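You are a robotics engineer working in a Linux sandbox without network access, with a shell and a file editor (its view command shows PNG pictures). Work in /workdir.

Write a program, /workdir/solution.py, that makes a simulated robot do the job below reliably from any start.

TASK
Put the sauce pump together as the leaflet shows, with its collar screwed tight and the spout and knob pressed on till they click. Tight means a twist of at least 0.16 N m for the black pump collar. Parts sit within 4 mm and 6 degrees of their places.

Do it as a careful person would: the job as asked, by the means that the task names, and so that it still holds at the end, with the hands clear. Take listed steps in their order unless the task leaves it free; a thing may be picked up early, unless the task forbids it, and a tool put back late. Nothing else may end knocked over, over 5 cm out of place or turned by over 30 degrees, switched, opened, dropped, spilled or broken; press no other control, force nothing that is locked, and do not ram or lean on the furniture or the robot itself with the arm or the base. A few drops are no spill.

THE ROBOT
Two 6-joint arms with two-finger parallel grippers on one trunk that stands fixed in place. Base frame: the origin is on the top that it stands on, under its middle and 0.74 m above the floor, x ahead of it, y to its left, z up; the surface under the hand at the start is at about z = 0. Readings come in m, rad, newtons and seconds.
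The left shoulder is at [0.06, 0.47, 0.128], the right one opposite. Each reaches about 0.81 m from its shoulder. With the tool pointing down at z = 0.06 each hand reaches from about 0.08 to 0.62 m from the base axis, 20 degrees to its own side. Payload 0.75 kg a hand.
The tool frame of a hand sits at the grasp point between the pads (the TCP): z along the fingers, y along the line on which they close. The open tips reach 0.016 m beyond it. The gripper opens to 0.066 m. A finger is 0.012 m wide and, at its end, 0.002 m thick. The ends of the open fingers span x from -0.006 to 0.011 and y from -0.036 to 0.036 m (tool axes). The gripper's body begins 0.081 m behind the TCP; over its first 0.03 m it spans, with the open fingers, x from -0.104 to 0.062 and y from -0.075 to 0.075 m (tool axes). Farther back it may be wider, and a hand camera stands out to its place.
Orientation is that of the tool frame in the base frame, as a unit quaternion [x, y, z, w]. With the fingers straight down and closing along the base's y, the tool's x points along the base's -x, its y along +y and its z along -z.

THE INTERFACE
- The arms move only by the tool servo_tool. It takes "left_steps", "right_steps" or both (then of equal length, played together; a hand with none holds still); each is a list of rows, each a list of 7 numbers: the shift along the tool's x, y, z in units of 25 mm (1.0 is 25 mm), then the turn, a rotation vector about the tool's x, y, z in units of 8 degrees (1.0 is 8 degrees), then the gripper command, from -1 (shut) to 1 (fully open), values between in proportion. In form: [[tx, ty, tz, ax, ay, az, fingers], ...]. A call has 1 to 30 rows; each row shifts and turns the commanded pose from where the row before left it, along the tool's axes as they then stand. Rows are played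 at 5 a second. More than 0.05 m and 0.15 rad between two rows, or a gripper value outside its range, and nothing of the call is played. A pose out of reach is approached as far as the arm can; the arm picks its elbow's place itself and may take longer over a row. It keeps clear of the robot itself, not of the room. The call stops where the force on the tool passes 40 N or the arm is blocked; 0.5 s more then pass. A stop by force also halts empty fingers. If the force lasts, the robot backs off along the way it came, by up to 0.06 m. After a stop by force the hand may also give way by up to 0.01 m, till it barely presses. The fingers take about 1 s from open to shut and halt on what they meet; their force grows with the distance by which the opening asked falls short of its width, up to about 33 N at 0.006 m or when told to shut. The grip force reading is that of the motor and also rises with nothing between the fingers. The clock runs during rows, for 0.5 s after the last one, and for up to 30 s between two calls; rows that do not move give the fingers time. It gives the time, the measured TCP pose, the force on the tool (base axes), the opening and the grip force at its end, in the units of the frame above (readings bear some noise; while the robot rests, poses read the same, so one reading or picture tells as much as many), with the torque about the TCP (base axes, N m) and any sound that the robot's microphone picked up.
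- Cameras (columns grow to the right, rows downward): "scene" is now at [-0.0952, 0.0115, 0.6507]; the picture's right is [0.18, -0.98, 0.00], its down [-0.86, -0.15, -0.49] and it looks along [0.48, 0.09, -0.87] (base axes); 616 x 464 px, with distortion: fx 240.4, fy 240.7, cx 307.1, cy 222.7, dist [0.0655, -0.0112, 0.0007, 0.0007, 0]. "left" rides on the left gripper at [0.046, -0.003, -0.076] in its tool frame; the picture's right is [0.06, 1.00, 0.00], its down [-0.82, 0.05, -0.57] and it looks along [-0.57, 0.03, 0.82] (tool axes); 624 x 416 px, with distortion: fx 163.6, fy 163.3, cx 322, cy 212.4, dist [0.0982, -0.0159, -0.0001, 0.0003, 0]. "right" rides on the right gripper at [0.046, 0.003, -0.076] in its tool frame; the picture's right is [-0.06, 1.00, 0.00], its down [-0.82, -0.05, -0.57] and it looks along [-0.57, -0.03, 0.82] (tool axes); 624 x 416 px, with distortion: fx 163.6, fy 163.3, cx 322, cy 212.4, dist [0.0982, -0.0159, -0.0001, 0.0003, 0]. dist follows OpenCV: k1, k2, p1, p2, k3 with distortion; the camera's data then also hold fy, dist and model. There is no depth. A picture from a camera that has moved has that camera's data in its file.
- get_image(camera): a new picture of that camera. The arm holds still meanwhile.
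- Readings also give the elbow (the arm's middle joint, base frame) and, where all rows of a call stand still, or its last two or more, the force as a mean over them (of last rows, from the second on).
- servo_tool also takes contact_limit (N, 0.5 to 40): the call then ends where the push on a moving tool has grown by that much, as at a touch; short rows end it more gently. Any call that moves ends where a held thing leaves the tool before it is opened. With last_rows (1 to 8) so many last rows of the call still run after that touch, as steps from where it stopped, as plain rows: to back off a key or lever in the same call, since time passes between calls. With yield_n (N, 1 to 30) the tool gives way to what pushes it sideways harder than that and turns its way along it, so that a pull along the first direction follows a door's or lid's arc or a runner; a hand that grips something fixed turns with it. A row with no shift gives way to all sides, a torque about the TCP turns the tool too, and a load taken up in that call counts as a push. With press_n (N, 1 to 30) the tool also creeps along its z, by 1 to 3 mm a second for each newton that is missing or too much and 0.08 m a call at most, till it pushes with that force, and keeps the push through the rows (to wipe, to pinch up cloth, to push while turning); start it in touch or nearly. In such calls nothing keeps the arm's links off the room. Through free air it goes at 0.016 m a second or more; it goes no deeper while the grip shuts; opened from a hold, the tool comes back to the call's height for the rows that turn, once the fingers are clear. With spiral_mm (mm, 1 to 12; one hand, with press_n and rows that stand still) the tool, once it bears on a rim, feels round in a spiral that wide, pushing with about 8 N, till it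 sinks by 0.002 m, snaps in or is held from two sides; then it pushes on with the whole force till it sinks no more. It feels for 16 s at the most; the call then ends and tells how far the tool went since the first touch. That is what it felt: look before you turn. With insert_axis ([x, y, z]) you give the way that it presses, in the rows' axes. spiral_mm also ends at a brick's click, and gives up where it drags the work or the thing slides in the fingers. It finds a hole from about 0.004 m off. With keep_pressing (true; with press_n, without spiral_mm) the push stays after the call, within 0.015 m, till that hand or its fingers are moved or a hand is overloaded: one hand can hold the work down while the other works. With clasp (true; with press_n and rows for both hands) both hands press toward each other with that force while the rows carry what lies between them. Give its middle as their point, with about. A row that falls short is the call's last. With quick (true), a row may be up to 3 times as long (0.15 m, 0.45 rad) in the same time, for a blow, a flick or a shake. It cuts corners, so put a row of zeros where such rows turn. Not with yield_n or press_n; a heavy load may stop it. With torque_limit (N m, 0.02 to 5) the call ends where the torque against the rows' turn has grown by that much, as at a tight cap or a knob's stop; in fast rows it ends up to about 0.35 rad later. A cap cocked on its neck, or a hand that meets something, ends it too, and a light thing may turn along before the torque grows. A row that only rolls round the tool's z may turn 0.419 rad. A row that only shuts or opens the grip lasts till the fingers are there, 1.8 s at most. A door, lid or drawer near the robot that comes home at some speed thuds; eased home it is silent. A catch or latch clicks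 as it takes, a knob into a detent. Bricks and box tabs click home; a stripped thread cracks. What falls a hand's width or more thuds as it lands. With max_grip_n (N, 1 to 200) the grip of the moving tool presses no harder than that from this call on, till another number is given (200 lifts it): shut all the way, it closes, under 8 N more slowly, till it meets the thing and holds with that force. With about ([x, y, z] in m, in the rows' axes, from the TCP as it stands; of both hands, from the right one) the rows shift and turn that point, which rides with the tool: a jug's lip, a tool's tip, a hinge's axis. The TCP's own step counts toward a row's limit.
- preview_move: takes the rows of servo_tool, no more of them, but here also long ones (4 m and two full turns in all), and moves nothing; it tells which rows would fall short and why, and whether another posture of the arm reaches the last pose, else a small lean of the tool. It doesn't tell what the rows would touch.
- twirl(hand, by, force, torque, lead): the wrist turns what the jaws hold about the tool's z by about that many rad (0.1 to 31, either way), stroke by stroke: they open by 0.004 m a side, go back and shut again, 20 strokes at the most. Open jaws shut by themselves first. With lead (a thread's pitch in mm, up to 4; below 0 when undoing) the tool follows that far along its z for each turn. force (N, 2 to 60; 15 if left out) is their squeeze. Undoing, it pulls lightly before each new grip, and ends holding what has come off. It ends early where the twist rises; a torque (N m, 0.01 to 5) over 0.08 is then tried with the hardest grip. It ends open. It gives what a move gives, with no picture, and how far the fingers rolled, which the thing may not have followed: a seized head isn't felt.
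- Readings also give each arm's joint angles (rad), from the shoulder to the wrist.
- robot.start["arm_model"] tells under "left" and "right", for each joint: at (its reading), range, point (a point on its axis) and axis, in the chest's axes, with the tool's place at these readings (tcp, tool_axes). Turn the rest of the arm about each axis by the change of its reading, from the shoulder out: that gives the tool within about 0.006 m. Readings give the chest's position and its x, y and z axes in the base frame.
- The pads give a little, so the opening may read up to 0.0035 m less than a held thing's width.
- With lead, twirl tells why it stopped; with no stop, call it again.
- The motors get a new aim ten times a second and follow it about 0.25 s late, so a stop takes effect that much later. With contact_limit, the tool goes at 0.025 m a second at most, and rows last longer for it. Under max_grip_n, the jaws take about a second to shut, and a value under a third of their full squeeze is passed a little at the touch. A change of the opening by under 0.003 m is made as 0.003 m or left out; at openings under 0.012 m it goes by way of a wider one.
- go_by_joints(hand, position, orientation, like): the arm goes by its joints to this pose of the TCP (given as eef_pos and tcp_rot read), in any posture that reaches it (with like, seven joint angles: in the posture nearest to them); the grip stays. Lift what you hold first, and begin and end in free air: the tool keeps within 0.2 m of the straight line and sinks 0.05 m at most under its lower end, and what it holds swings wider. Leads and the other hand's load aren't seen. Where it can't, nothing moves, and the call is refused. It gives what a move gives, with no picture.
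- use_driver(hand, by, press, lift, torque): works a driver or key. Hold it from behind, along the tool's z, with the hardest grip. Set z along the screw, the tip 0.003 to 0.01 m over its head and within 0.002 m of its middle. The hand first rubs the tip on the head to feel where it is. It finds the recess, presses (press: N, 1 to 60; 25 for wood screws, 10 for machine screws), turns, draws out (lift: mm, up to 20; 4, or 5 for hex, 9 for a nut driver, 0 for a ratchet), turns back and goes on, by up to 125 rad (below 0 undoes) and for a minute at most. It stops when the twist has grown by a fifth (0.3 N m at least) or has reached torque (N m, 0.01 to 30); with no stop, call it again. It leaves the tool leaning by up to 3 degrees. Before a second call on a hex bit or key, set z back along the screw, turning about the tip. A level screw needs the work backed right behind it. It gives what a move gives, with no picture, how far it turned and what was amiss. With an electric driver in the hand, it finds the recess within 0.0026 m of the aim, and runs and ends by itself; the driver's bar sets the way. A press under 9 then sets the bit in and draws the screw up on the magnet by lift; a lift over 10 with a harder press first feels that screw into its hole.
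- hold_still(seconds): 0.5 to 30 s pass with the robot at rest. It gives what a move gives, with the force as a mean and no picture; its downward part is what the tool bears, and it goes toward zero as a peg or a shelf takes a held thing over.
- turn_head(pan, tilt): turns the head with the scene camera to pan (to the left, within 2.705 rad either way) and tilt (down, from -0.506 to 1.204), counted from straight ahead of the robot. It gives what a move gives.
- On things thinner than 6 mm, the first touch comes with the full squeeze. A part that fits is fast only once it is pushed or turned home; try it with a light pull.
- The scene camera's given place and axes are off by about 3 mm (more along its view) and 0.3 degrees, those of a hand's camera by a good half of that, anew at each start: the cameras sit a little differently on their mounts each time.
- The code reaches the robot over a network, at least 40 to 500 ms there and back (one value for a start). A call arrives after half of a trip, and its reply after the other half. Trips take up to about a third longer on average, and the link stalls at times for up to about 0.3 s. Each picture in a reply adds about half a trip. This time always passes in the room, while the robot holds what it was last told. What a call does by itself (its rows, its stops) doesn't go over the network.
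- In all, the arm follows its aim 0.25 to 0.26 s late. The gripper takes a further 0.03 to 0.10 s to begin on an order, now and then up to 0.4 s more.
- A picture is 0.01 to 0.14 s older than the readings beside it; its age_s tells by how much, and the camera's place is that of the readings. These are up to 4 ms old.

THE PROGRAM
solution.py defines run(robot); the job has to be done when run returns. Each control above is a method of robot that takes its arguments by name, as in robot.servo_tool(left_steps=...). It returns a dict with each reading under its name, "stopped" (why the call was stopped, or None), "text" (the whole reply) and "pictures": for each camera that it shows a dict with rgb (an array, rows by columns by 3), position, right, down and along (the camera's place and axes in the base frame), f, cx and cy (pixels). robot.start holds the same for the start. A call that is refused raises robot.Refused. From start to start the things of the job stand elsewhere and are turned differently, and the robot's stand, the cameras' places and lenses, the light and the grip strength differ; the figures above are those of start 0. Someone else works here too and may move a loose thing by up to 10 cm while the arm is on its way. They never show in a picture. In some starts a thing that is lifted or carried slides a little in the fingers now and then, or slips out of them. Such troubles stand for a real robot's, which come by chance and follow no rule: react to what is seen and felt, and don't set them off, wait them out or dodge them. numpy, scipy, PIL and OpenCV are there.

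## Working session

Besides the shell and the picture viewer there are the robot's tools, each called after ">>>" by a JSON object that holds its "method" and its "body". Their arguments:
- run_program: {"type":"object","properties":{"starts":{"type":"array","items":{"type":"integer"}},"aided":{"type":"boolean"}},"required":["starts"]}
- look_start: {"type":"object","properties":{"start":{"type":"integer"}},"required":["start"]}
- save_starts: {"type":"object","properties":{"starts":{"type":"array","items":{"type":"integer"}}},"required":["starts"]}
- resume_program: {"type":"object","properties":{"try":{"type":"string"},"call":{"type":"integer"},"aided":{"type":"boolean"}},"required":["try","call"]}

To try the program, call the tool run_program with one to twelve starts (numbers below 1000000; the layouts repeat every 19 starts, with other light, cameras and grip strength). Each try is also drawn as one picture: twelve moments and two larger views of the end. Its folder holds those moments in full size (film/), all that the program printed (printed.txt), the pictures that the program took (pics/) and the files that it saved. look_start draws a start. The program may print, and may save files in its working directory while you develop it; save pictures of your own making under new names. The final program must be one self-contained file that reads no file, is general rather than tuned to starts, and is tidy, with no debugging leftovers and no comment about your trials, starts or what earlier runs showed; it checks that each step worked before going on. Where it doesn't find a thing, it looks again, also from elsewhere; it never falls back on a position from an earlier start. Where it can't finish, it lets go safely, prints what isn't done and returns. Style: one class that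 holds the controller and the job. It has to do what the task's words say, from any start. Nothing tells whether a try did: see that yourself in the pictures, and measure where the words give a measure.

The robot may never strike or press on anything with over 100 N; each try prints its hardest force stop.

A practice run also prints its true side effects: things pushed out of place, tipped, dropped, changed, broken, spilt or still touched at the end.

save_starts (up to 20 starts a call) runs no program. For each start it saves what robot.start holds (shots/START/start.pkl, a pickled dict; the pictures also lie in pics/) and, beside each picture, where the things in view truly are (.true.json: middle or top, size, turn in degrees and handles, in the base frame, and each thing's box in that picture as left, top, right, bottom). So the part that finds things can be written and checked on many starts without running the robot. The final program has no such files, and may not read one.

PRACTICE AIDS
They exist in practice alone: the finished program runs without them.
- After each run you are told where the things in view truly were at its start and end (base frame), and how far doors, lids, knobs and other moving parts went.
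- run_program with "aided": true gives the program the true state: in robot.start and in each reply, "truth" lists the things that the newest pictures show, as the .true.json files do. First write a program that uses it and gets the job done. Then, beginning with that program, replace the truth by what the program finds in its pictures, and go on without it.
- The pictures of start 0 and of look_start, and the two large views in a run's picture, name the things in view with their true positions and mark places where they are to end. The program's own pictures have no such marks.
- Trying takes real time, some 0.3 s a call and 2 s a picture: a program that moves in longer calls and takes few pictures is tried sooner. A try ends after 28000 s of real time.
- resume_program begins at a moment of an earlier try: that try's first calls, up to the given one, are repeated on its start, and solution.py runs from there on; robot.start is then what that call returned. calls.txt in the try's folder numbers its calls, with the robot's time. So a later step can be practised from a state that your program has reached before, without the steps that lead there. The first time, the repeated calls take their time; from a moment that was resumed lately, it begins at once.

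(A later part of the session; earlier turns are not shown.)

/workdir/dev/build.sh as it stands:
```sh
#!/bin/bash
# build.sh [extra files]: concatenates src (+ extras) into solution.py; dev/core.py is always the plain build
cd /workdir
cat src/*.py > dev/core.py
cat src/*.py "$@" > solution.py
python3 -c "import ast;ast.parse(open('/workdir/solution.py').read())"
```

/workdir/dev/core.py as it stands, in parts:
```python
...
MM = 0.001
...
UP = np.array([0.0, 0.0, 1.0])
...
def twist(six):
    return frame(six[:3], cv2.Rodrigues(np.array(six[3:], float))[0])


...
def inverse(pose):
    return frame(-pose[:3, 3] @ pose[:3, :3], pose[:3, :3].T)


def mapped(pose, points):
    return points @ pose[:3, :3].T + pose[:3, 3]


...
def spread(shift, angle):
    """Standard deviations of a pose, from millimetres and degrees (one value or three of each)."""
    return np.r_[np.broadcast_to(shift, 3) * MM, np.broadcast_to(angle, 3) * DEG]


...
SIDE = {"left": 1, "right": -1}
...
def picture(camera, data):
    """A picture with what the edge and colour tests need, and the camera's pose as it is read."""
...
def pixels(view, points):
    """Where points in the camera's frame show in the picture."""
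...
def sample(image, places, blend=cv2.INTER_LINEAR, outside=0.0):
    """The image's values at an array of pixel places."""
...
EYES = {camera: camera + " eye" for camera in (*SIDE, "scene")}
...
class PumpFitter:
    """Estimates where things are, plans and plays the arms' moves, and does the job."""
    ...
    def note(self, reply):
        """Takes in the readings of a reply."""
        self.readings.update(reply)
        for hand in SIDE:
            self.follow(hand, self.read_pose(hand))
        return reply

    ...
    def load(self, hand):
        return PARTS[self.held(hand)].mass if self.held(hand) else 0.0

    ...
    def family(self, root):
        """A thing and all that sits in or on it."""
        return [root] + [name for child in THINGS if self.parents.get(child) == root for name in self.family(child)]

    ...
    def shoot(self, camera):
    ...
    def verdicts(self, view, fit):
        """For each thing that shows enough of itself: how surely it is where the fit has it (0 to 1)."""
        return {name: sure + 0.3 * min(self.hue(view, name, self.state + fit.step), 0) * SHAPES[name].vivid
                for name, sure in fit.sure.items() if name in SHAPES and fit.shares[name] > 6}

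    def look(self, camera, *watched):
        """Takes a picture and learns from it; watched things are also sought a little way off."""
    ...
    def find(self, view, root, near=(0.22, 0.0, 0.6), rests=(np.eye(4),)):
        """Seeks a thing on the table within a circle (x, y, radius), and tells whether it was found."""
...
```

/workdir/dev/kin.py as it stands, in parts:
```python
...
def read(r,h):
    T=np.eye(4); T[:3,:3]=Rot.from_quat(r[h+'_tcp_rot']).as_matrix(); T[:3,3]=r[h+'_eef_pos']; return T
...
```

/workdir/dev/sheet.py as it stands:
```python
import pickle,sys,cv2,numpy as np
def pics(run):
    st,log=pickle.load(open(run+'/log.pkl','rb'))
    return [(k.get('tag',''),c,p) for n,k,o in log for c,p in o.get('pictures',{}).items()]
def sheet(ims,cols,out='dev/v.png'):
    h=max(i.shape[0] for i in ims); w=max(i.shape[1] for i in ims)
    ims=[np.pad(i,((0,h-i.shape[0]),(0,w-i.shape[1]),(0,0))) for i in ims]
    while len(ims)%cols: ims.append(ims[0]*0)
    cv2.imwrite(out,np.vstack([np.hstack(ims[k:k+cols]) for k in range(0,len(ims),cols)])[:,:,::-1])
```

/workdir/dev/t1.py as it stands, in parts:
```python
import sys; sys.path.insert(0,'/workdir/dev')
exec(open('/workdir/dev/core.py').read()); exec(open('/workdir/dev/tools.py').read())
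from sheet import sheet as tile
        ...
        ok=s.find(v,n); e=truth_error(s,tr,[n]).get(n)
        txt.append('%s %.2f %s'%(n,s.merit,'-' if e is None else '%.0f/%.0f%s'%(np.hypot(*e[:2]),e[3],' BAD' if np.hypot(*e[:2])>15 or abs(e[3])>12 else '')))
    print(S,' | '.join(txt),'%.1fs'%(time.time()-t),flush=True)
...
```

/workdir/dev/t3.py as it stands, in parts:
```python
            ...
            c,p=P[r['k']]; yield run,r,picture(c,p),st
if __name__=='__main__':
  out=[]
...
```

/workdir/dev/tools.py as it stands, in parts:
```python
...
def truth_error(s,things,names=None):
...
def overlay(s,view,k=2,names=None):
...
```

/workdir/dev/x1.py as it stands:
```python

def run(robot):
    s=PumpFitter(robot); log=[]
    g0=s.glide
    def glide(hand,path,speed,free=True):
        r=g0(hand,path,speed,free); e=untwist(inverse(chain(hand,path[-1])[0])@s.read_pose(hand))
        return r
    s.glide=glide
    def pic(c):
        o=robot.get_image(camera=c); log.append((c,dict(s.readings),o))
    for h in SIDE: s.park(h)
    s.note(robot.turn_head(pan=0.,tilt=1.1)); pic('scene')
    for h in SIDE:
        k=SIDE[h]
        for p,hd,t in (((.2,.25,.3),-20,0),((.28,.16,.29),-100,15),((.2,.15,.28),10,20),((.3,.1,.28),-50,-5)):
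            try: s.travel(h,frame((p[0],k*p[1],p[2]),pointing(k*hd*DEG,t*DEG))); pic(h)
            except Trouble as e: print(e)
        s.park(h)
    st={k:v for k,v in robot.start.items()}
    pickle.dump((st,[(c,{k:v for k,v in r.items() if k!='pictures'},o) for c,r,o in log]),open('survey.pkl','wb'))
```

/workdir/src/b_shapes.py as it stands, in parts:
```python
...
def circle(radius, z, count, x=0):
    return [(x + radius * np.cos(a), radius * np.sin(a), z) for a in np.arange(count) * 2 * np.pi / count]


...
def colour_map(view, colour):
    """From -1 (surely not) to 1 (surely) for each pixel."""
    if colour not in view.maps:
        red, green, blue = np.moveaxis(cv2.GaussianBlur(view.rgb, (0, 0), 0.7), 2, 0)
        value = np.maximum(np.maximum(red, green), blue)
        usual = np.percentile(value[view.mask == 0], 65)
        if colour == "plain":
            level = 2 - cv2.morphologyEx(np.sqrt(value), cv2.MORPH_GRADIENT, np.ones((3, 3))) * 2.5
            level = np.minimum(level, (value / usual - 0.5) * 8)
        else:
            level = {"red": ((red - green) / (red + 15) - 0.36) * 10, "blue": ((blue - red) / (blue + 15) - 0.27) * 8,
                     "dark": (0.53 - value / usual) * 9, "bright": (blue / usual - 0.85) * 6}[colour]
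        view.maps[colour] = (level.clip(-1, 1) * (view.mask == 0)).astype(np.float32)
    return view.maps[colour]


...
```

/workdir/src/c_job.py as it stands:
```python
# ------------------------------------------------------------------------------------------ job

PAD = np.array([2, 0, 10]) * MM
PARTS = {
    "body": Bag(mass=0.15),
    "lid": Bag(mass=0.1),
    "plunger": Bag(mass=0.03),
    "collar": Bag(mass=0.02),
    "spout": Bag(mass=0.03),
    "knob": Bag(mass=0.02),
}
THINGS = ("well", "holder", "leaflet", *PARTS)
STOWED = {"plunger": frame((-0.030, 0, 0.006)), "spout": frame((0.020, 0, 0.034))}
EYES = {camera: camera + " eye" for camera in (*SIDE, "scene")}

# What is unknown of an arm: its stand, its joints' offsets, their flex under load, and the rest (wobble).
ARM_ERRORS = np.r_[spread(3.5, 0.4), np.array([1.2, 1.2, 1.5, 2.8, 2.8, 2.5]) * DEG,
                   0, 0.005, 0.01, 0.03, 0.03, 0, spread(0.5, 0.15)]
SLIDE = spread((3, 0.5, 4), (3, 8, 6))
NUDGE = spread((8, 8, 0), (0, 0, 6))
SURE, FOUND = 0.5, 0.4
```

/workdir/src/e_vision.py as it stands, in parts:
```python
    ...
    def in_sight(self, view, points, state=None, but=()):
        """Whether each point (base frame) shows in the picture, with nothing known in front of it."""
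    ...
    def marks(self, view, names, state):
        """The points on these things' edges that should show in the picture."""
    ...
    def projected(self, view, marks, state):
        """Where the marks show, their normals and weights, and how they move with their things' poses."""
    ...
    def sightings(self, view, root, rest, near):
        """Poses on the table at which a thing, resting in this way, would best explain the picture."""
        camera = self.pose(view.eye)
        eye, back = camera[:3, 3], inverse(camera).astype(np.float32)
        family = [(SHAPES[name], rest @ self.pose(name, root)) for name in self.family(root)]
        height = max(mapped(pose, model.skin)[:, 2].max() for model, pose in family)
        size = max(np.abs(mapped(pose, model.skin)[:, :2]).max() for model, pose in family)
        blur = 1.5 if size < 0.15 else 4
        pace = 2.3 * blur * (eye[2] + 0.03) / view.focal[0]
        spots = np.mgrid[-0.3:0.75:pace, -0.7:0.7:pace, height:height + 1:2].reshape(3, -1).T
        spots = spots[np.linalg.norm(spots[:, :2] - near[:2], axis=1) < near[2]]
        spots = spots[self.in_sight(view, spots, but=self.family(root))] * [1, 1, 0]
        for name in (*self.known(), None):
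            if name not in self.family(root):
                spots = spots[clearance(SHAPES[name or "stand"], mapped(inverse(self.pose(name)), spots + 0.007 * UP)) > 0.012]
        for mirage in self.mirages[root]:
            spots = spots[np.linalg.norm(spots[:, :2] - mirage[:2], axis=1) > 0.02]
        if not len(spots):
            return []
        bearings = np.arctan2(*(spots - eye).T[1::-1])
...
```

```bash
cd /workdir && cat > dev/t4.py <<'EOF'
"""offline: detection + survey looks on the recorded surveys"""
import os; os.environ['OMP_NUM_THREADS']=os.environ['OPENBLAS_NUM_THREADS']='1'
import sys,glob; sys.path.insert(0,'/workdir/dev')
exec(open('/workdir/dev/core.py').read()); exec(open('/workdir/dev/tools.py').read())
from sheet import sheet as tile
cv2.setNumThreads(1)
class Fake:
    def __init__(s,st): s.start=st; s.next=st
    def get_image(s,camera): return s.next
RUNS={int(r.split('start')[1])%19:r for r in glob.glob('runs/00[789]_start*')}
def one(L,verbose=False):
    st,log=pickle.load(open(RUNS[L]+'/survey.pkl','rb')); f=Fake(st); s=PumpFitter(f); out=[]; ims=[]
    tr=list({t['name']:t for o in [st]+[o for c,r,o in log] for t in o['truth']}.values())
    c,r,o=log[0]; s.note(r); f.next=o; v=s.shoot('scene'); t=time.time(); txt=[]
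    for n in ('well','holder','knob','collar','lid','body','leaflet'):
        ok=s.find(v,n); e=truth_error(s,tr,[n]).get(n)
        txt.append('%s %.2f %s'%(n,s.merit,'-' if e is None else '%.0f/%.0f%s'%(np.hypot(*e[:2]),e[3],' BAD' if np.hypot(*e[:2])>15 or abs(e[3])>12 else '')))
    out.append('%d '%L+' | '.join(txt)+' %.1fs'%(time.time()-t)); ims.append(overlay(s,v,1))
    t=time.time(); low=[]
    for c,r,o in log[1:]:
        s.note(r); f.next=o; v=s.look(c); ims.append(overlay(s,v,1))
        low+=['%s%d:%s %.2f'%(c[0],len(ims)-1,n,q) for n,q in v.verdicts.items() if q<.55]
        if verbose: out.append('  '+c+' '+' '.join('%s %.2f'%kv for kv in v.verdicts.items()))
    e=truth_error(s,tr); E=np.array([e[n][:3] for n in e if n!='leaflet'])
    out.append('    mean %s dev %s leaf %s %.1fs low: %s'%(E.mean(0).round(1),np.abs(E-E.mean(0)).max(0).round(1),e.get('leaflet',np.zeros(1)).round(1),time.time()-t,' '.join(low)))
    tile(ims,3,'dev/s%d.png'%L); pickle.dump({k:v for k,v in s.__dict__.items() if k!='robot'},open('dev/f%d.pkl'%L,'wb'))
    return '\n'.join(out)
if __name__=='__main__':
    from multiprocessing import Pool
    with Pool(2) as p:
        for o in p.imap(one,[int(a) for a in sys.argv[1:]] or range(19)): print(o,flush=True)
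EOF
python3 dev/t4.py
```

```text
0 well 0.75 6/1 | holder 0.86 7/-0 | knob 0.80 6/0 | collar 0.81 7/0 | lid 0.84 7/0 | body 0.86 5/1 | leaflet 0.79 10/0 12.7s
    mean [-1.4  4.5 -0.2] dev [0.9 0.9 0.4] leaf [-3.8  4.  -0.5 -0.3  0. ] 3.5s low: 
1 well 0.70 4/0 | holder 0.86 8/0 | knob 0.76 5/0 | collar 0.82 5/0 | lid 0.85 3/0 | body 0.86 6/-0 | leaflet 0.76 2/0 11.5s
    mean [ 2.8 -1.1 -0.2] dev [1.8 1.4 0.5] leaf [-0.1 -1.9 -0.5 -0.5  0. ] 3.4s low: 
2 well 0.58 6/0 | holder 0.76 5/-0 | knob 0.81 5/0 | collar 0.82 4/0 | lid 0.84 4/-0 | body 0.85 9/-0 | leaflet 0.72 5/-0 14.1s
    mean [ 2.9  1.5 -0.1] dev [2.2 2.3 0.4] leaf [ 1.8 -3.1 -0.5  0.1  0. ] 3.5s low: 
3 well 0.72 3/0 | holder 0.85 3/0 | knob 0.82 4/0 | collar 0.75 4/0 | lid 0.84 4/0 | body 0.79 2/-1 | leaflet 0.76 8/-0 15.8s
    mean [-1.5  0.5 -0.2] dev [1.9 2.3 0.7] leaf [-4.9 -0.  -0.5 -0.4  0. ] 3.1s low: r8:lid 0.44
4 well 0.71 4/-0 | holder 0.80 5/0 | knob 0.82 6/0 | collar 0.84 5/0 | lid 0.86 5/-1 | body 0.86 6/1 | leaflet 0.77 4/-0 17.6s
    mean [ 1.9  2.6 -0.2] dev [0.6 0.7 0.7] leaf [-1.7  3.3 -0.5 -0.2  0. ] 3.7s low: 
5 well 0.58 3/0 | holder 0.85 4/-0 | knob 0.81 4/0 | collar 0.83 3/0 | lid 0.81 2/0 | body 0.86 5/1 | leaflet 0.71 3/0 11.4s
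    mean [-1.3  0.3 -0.2] dev [0.8 0.5 0.8] leaf [-6.3  0.6 -0.5  0.3  0. ] 3.1s low: 
6 well 0.58 4/-0 | holder 0.79 3/-1 | knob 0.81 3/0 | collar 0.81 3/0 | lid 0.85 2/-1 | body 0.84 3/-1 | leaflet 0.46 217/169 BAD 19.6s
    mean [ 3.  -1.4 -0.1] dev [1.3 1.8 0.6] leaf [-81.9 203.2  -0.5 169.    0. ] 3.3s low: l1:leaflet 0.38 l3:leaflet 0.36 l4:leaflet 0.43 r5:well 0.27 r5:leaflet 0.40 r6:leaflet 0.47 r6:lid 0.49 r8:leaflet 0.29
7 well 0.85 6/0 | holder 0.87 7/-0 | knob 0.82 5/0 | collar 0.84 4/0 | lid 0.86 2/0 | body 0.85 4/1 | leaflet 0.47 225/-178 BAD 20.3s
    mean [ 3.6 -2.2 -0.2] dev [1.4 1.3 0.6] leaf [ -70.7 -214.5   -0.5 -177.9    0. ] 3.2s low: l1:leaflet 0.53 l2:leaflet 0.30 l4:leaflet 0.43 r5:leaflet 0.48 r7:leaflet 0.48 r8:leaflet 0.42
8 well 0.58 3/1 | holder 0.82 6/-0 | knob 0.80 4/0 | collar 0.78 6/0 | lid 0.82 3/1 | body 0.80 6/1 | leaflet 0.77 3/-0 9.3s
    mean [ 1.9  2.2 -0.3] dev [1.2 1.  1.1] leaf [-1.   1.3 -0.5 -0.4  0. ] 3.5s low: 
9 well 0.78 4/0 | holder 0.82 5/-0 | knob 0.63 5/0 | collar 0.72 4/0 | lid 0.78 5/0 | body 0.88 3/-0 | leaflet 0.57 679/4 BAD 18.4s
    mean [ 4.8  1.7 -0.1] dev [0.8 1.7 0.5] leaf [653.4 192.8  -0.5   4.5   0. ] 2.8s low: l2:leaflet 0.45 l3:leaflet 0.47 r6:leaflet 0.44
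10 well 0.62 4/-0 | holder 0.85 3/0 | knob 0.80 3/0 | collar 0.81 3/0 | lid 0.84 3/1 | body 0.84 3/1 | leaflet 0.51 241/179 BAD 18.2s
    mean [ 1.3  2.4 -0.2] dev [1.6 1.3 0.5] leaf [ -88.2 -224.7   -0.5  179.7    0. ] 3.3s low: l2:leaflet 0.37 l3:leaflet 0.46 l4:leaflet 0.37 r5:leaflet 0.43 r7:leaflet 0.38 r8:leaflet 0.39
11 well 0.70 0/0 | holder 0.71 3/0 | knob 0.81 2/0 | collar 0.81 2/0 | lid 0.86 1/0 | body 0.82 2/-0 | leaflet 0.52 153/-179 BAD 17.5s
    mean [-0.4  0.7 -0.1] dev [1.3 1.7 0.4] leaf [ -94.7  120.6   -0.5 -178.4    0. ] 3.1s low: l1:leaflet 0.41 l1:knob 0.41 l3:leaflet 0.41 l4:leaflet 0.30 r6:leaflet 0.46 r7:leaflet 0.49 r8:leaflet 0.53
12 well 0.71 6/0 | holder 0.84 7/-0 | knob 0.81 6/0 | collar 0.81 6/0 | lid 0.86 5/0 | body 0.83 9/-1 | leaflet 0.75 3/0 12.2s
    mean [ 4.4 -1.2 -0.2] dev [1.  1.  0.5] leaf [ 0.3 -1.  -0.5  0.1  0. ] 3.5s low: 
13 well 0.61 4/1 | holder 0.82 7/-0 | knob 0.82 5/0 | collar 0.82 6/0 | lid 0.88 5/0 | body 0.86 6/1 | leaflet 0.63 2/1 17.4s
    mean [ 2.5 -0.7 -0.2] dev [2.3 0.7 0.7] leaf [-4.3  1.5 -0.5  0.9  0. ] 3.5s low: l1:holder 0.30
14 well 0.73 4/-0 | holder 0.76 5/-0 | knob 0.82 5/0 | collar 0.82 5/0 | lid 0.85 3/0 | body 0.82 7/2 | leaflet 0.50 214/-178 BAD 19.4s
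    mean [ 1.1 -0.8 -0.2] dev [2.3 1.9 0.7] leaf [-106.8 -185.5   -0.5 -178.2    0. ] 3.1s low: l1:leaflet 0.40 l2:leaflet 0.34 l3:leaflet 0.42 l4:leaflet 0.22 r5:leaflet 0.46 r7:leaflet 0.32 r8:leaflet 0.48
15 well 0.58 8/1 | holder 0.83 7/1 | knob 0.81 7/0 | collar 0.82 7/0 | lid 0.85 8/1 | body 0.86 10/-1 | leaflet 0.72 11/1 15.2s
    mean [-1.1  5.4 -0.2] dev [2.5 1.9 0.6] leaf [-4.9  8.2 -0.5  0.9  0. ] 3.2s low: 
16 well 0.64 4/-0 | holder 0.87 5/-0 | knob 0.79 5/0 | collar 0.82 4/0 | lid 0.84 4/0 | body 0.85 9/-1 | leaflet 0.78 5/-1 11.2s
    mean [-0.1  2.4 -0.2] dev [1.8 1.3 0.7] leaf [-4.6  2.6 -0.5 -0.4  0. ] 3.2s low: 
17 well 0.73 6/1 | holder 0.86 9/0 | knob 0.81 6/0 | collar 0.81 7/0 | lid 0.87 5/-0 | body 0.81 10/2 | leaflet 0.71 6/0 11.8s
    mean [ 3.9  4.6 -0.2] dev [2.7 1.5 0.3] leaf [ 0.3  6.7 -0.5  0.5  0. ] 3.4s low: 
18 well 0.74 8/-0 | holder 0.79 8/-0 | knob 0.79 8/0 | collar 0.49 394/0 BAD | lid 0.86 7/-0 | body 0.83 10/1 | leaflet 0.54 166/179 BAD 21.2s
    mean [45.7 20.8 -0. ] dev [295.4 160.1   0.5] leaf [-88.6 142.7  -0.5 178.8   0. ] 3.0s low: l1:leaflet 0.47 l3:leaflet 0.40 l4:leaflet 0.49 r5:leaflet 0.46 r6:leaflet 0.44 r7:leaflet 0.51 r8:leaflet 0.28
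```

```bash
cd /workdir && python3 -c "
import cv2,numpy as np
a=[cv2.imread('dev/s%d.png'%k) for k in (18,9,15)]
cv2.imwrite('dev/v.png',np.vstack([x[:464] for x in a]))"
```

```text
(no output)
```

View /workdir/dev/v.png

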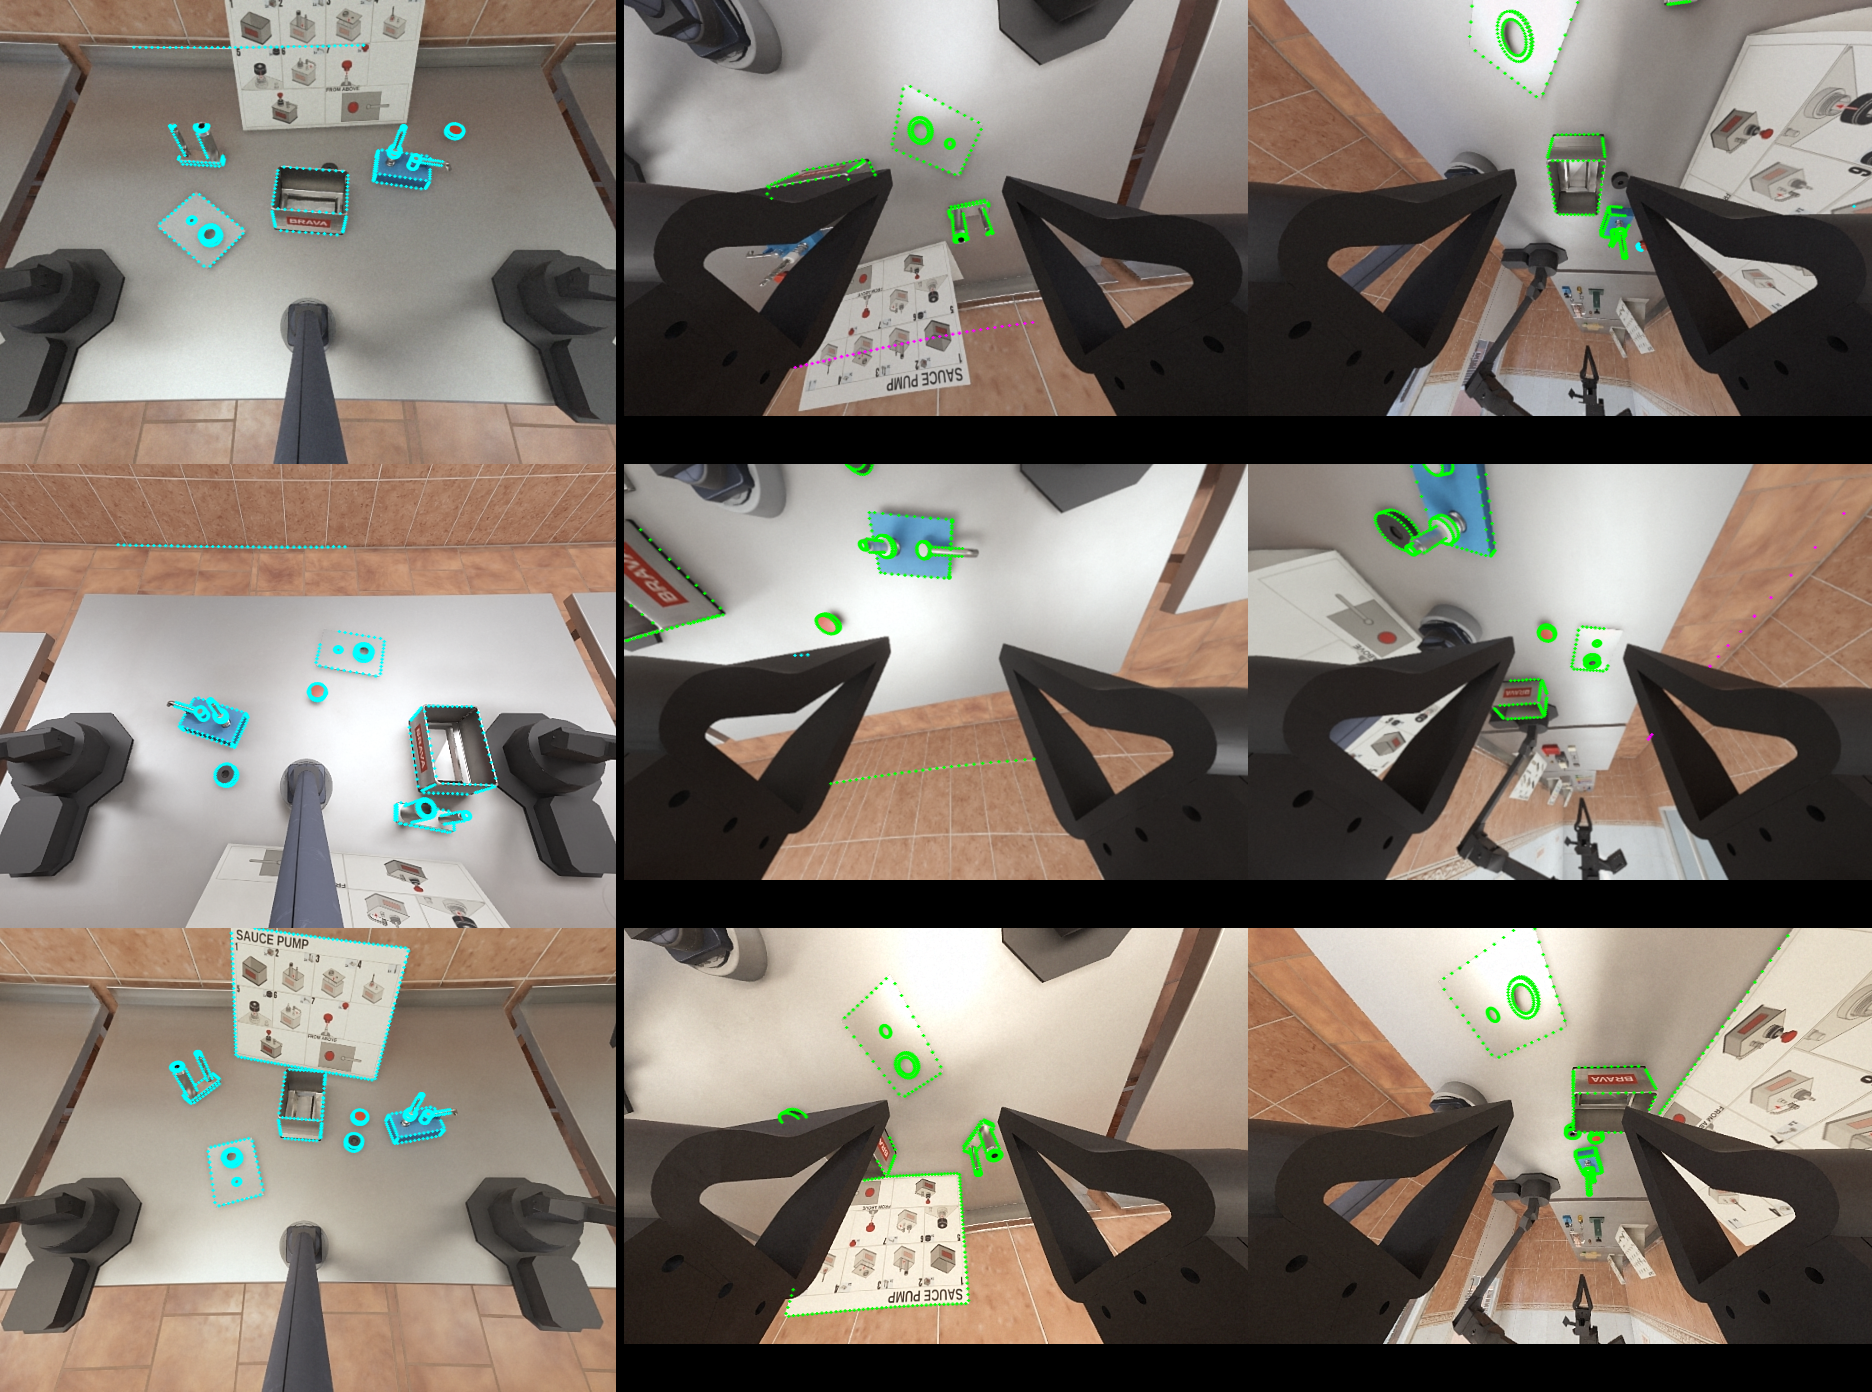

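```bash
cd /workdir && python3 - <<'EOF'
s=open('/workdir/src/e_vision.py').read()
def rep(a,b):
    global s
    assert s.count(a)==1,(a,s.count(a))
    s=s.replace(a,b)
rep('''spots = np.mgrid[-0.3:0.75:pace, -0.7:0.7:pace, height:height + 1:2].reshape(3, -1).T''','''spots = np.mgrid[-0.4:0.8:pace, -0.7:0.7:pace, :1].reshape(3, -1).T''')
rep('''        spots = spots[self.in_sight(view, spots, but=self.family(root))] * [1, 1, 0]''','''        spots = spots[np.any([self.in_sight(view, spots + z * UP, but=self.family(root)) for z in (0.01, height)], axis=0)]''')
open('/workdir/src/e_vision.py','w').write(s)
s=open('/workdir/src/b_shapes.py').read()
rep("(red + 15) - 0.36) * 10","(red + 15) - 0.31) * 10")
open('/workdir/src/b_shapes.py','w').write(s)
EOF
sed -i 's/SURE, FOUND = 0.5, 0.4/SURE, FOUND = 0.5, 0.54/' src/c_job.py; dev/build.sh dev/tools.py dev/x1.py
cat > dev/t5.py <<'EOF'
exec(open('/workdir/dev/t4.py').read().split('def one')[0])
ims=[]
for L in (0,5,11,15):
    st,log=pickle.load(open(RUNS[L]+'/survey.pkl','rb')); f=Fake(st); s=PumpFitter(f)
    c,r,o=log[3 if L<10 else 7]; s.note(r); f.next=o; v=s.shoot(c); k=3
    im=cv2.resize((v.rgb/255)**.6*255,None,fx=k,fy=k,interpolation=cv2.INTER_CUBIC).clip(0,255).astype(np.uint8)
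    m=s.marks(v,[c],s.state); p=s.projected(v,m,s.state)
    for u in p.places: cv2.circle(im,tuple(int(a) for a in np.round(((u+.5)*k-.5)*8)),12,(0,255,0),-1,cv2.LINE_AA,3)
    ims.append(im[150*k:350*k,165*k:475*k])
tile(ims,2)
EOF
python3 dev/t5.py
```

```text
(no output)
```

View /workdir/dev/v.png

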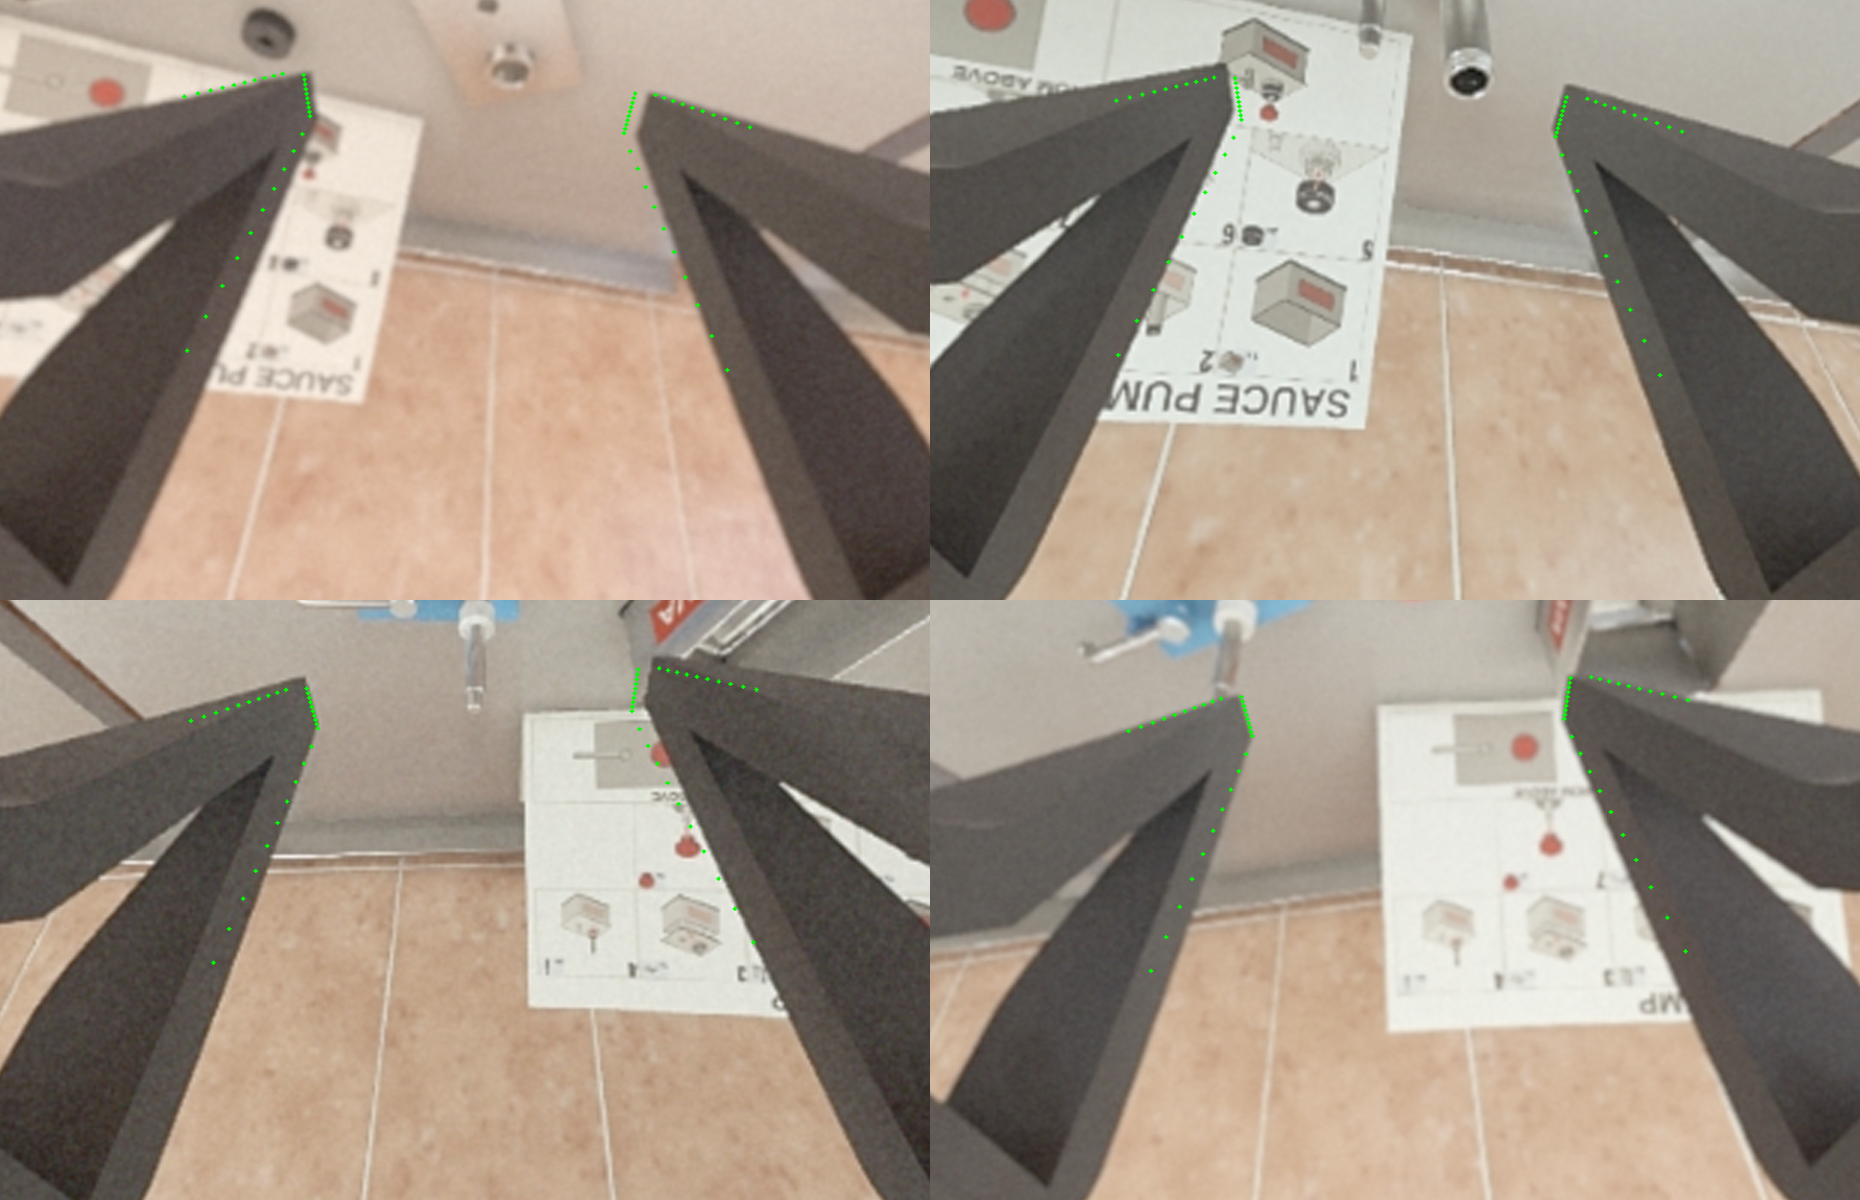

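```bash
cd /workdir && cat > dev/t6.py <<'EOF'
exec(open('/workdir/dev/t4.py').read().split('def one')[0])
from scipy.optimize import least_squares
E0=np.array([((7, 0, 16.5), (-3, 0, 16.5)), ((-3.5, 0.2, 14), (-14, 4.0, -35)),((7.3, 2.6, 15), (11.5, 11, -7))],float)
cams=[]
for L in range(19):
    st,log=pickle.load(open(RUNS[L]+'/survey.pkl','rb')); f=Fake(st); s=PumpFitter(f)
    for h in SIDE:
        vs=[(picture(c,o['pictures'][c]),r[h+'_gripper_width']) for c,r,o in log if c==h]; v=vs[0][0]
        v.rgb=np.mean([a.rgb for a,w in vs],0); v.tones=16*np.sqrt(v.rgb+6)
        cams.append((v,s.anchors[EYES[h]],np.mean([w for a,w in vs])))
t=np.linspace(.12,.88,8)[:,None]
def proj(v,M,w,E,x):
    I=inverse(M@twist(x*spread(1,1))); U=[];N=[]
    for e in E:
        for sd in(-1,1):
            P=((e[0]+t*(e[1]-e[0]))*MM+[0,w/2,0])*[1,sd,1]; u=pixels(v,mapped(I,P)); d=np.gradient(u,axis=0); n=d[:,::-1]*[1,-1]; U.append(u); N.append(n/np.linalg.norm(n,axis=1)[:,None])
    return np.vstack(U),np.vstack(N)
def Eof(p):
    E=E0.copy(); E[0,:,1]+=p[0:2]; E[1,:,1]+=p[2:4]; E[2,:,0]+=p[4:6]; return E
X=np.zeros((len(cams),6)); p=np.zeros(6)
for reach in (8,4,2):
    obs=[]
    for (v,M,w),x in zip(cams,X):
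        U,N=proj(v,M,w,Eof(p),x); o=np.arange(-reach,reach+.01,.25); g=sample(v.tones.mean(2),U[:,None]+o[:,None]*N[:,None],cv2.INTER_CUBIC)
        d=np.abs(g[:,4:]-g[:,:-4]); k=d.argmax(1); obs.append((U+o[2:-2][k][:,None]*N,N))
    def res(z):
        r=[]
        for (v,M,w),x,(U,N) in zip(cams,z[6:].reshape(-1,6),obs):
            r+=[((proj(v,M,w,Eof(z[:6]),x)[0]-U)*N).sum(1)/.4,x/[2,2,2,.17,.17,.17]]
        return np.concatenate(r+[z[:6]/3])
    r=least_squares(res,np.r_[p,X.ravel()],loss='soft_l1',max_nfev=6); p=r.x[:6]; X=r.x[6:].reshape(-1,6)
    print(p,X.mean(0),X.std(0),np.abs(r.fun[:-6].reshape(len(cams),-1)[:,:48]).reshape(len(cams),6,8).mean((0,2))*.4)
print(Eof(p).round(2), [round(c[2],4) for c in cams[:6]])
print(r.fun[:-6].reshape(len(cams),-1)[:,:48].mean(0).reshape(6,8).round(1)*.4)
EOF
python3 dev/t6.py
```

```text
[ 0.3413  0.5386  0.7797 -2.0336  0.8277  1.3147] [ 0.0828  0.0345  0.0129 -0.0648  0.1325  0.0161] [0.2622 0.3306 0.3143 0.4689 0.4231 0.1014] [0.9549 0.9415 0.801  0.722  0.5258 0.3953]
[ 0.3603  0.3907  0.7364 -1.9623  0.8963  1.384 ] [ 0.0899  0.0354  0.0185 -0.0503  0.0913  0.0454] [0.376  0.4262 1.3165 0.386  0.3374 0.155 ] [0.4482 0.4449 0.3965 0.3516 0.2679 0.1744]
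[ 0.3637  0.3616  0.735  -1.9538  0.9309  1.4389] [ 0.0939  0.0379  0.0246 -0.0416  0.0944  0.0269] [0.4559 0.5017 1.6843 0.3555 0.2998 0.1609] [0.2473 0.2361 0.2238 0.2091 0.1353 0.1394]
[[[  7.     0.36  16.5 ]
  [ -3.     0.36  16.5 ]]

 [[ -3.5    0.94  14.  ]
  [-14.     2.05 -35.  ]]

 [[  8.23   2.6   15.  ]
  [ 12.94  11.    -7.  ]]] [np.float64(0.0659), np.float64(0.0659), np.float64(0.066), np.float64(0.066), np.float64(0.0659), np.float64(0.0659)]
[[ 0.04  0.04  0.04 -0.    0.04  0.04  0.04  0.12]
 [-0.04  0.04  0.08  0.04  0.08  0.08  0.08 -0.  ]
 [ 0.04 -0.    0.04  0.04  0.   -0.08 -0.04 -0.04]
 [ 0.04  0.04  0.04  0.04  0.   -0.   -0.   -0.  ]
 [-0.    0.04  0.08 -0.    0.04  0.    0.    0.  ]
 [ 0.04  0.04  0.   -0.   -0.04  0.    0.04  0.  ]]
```

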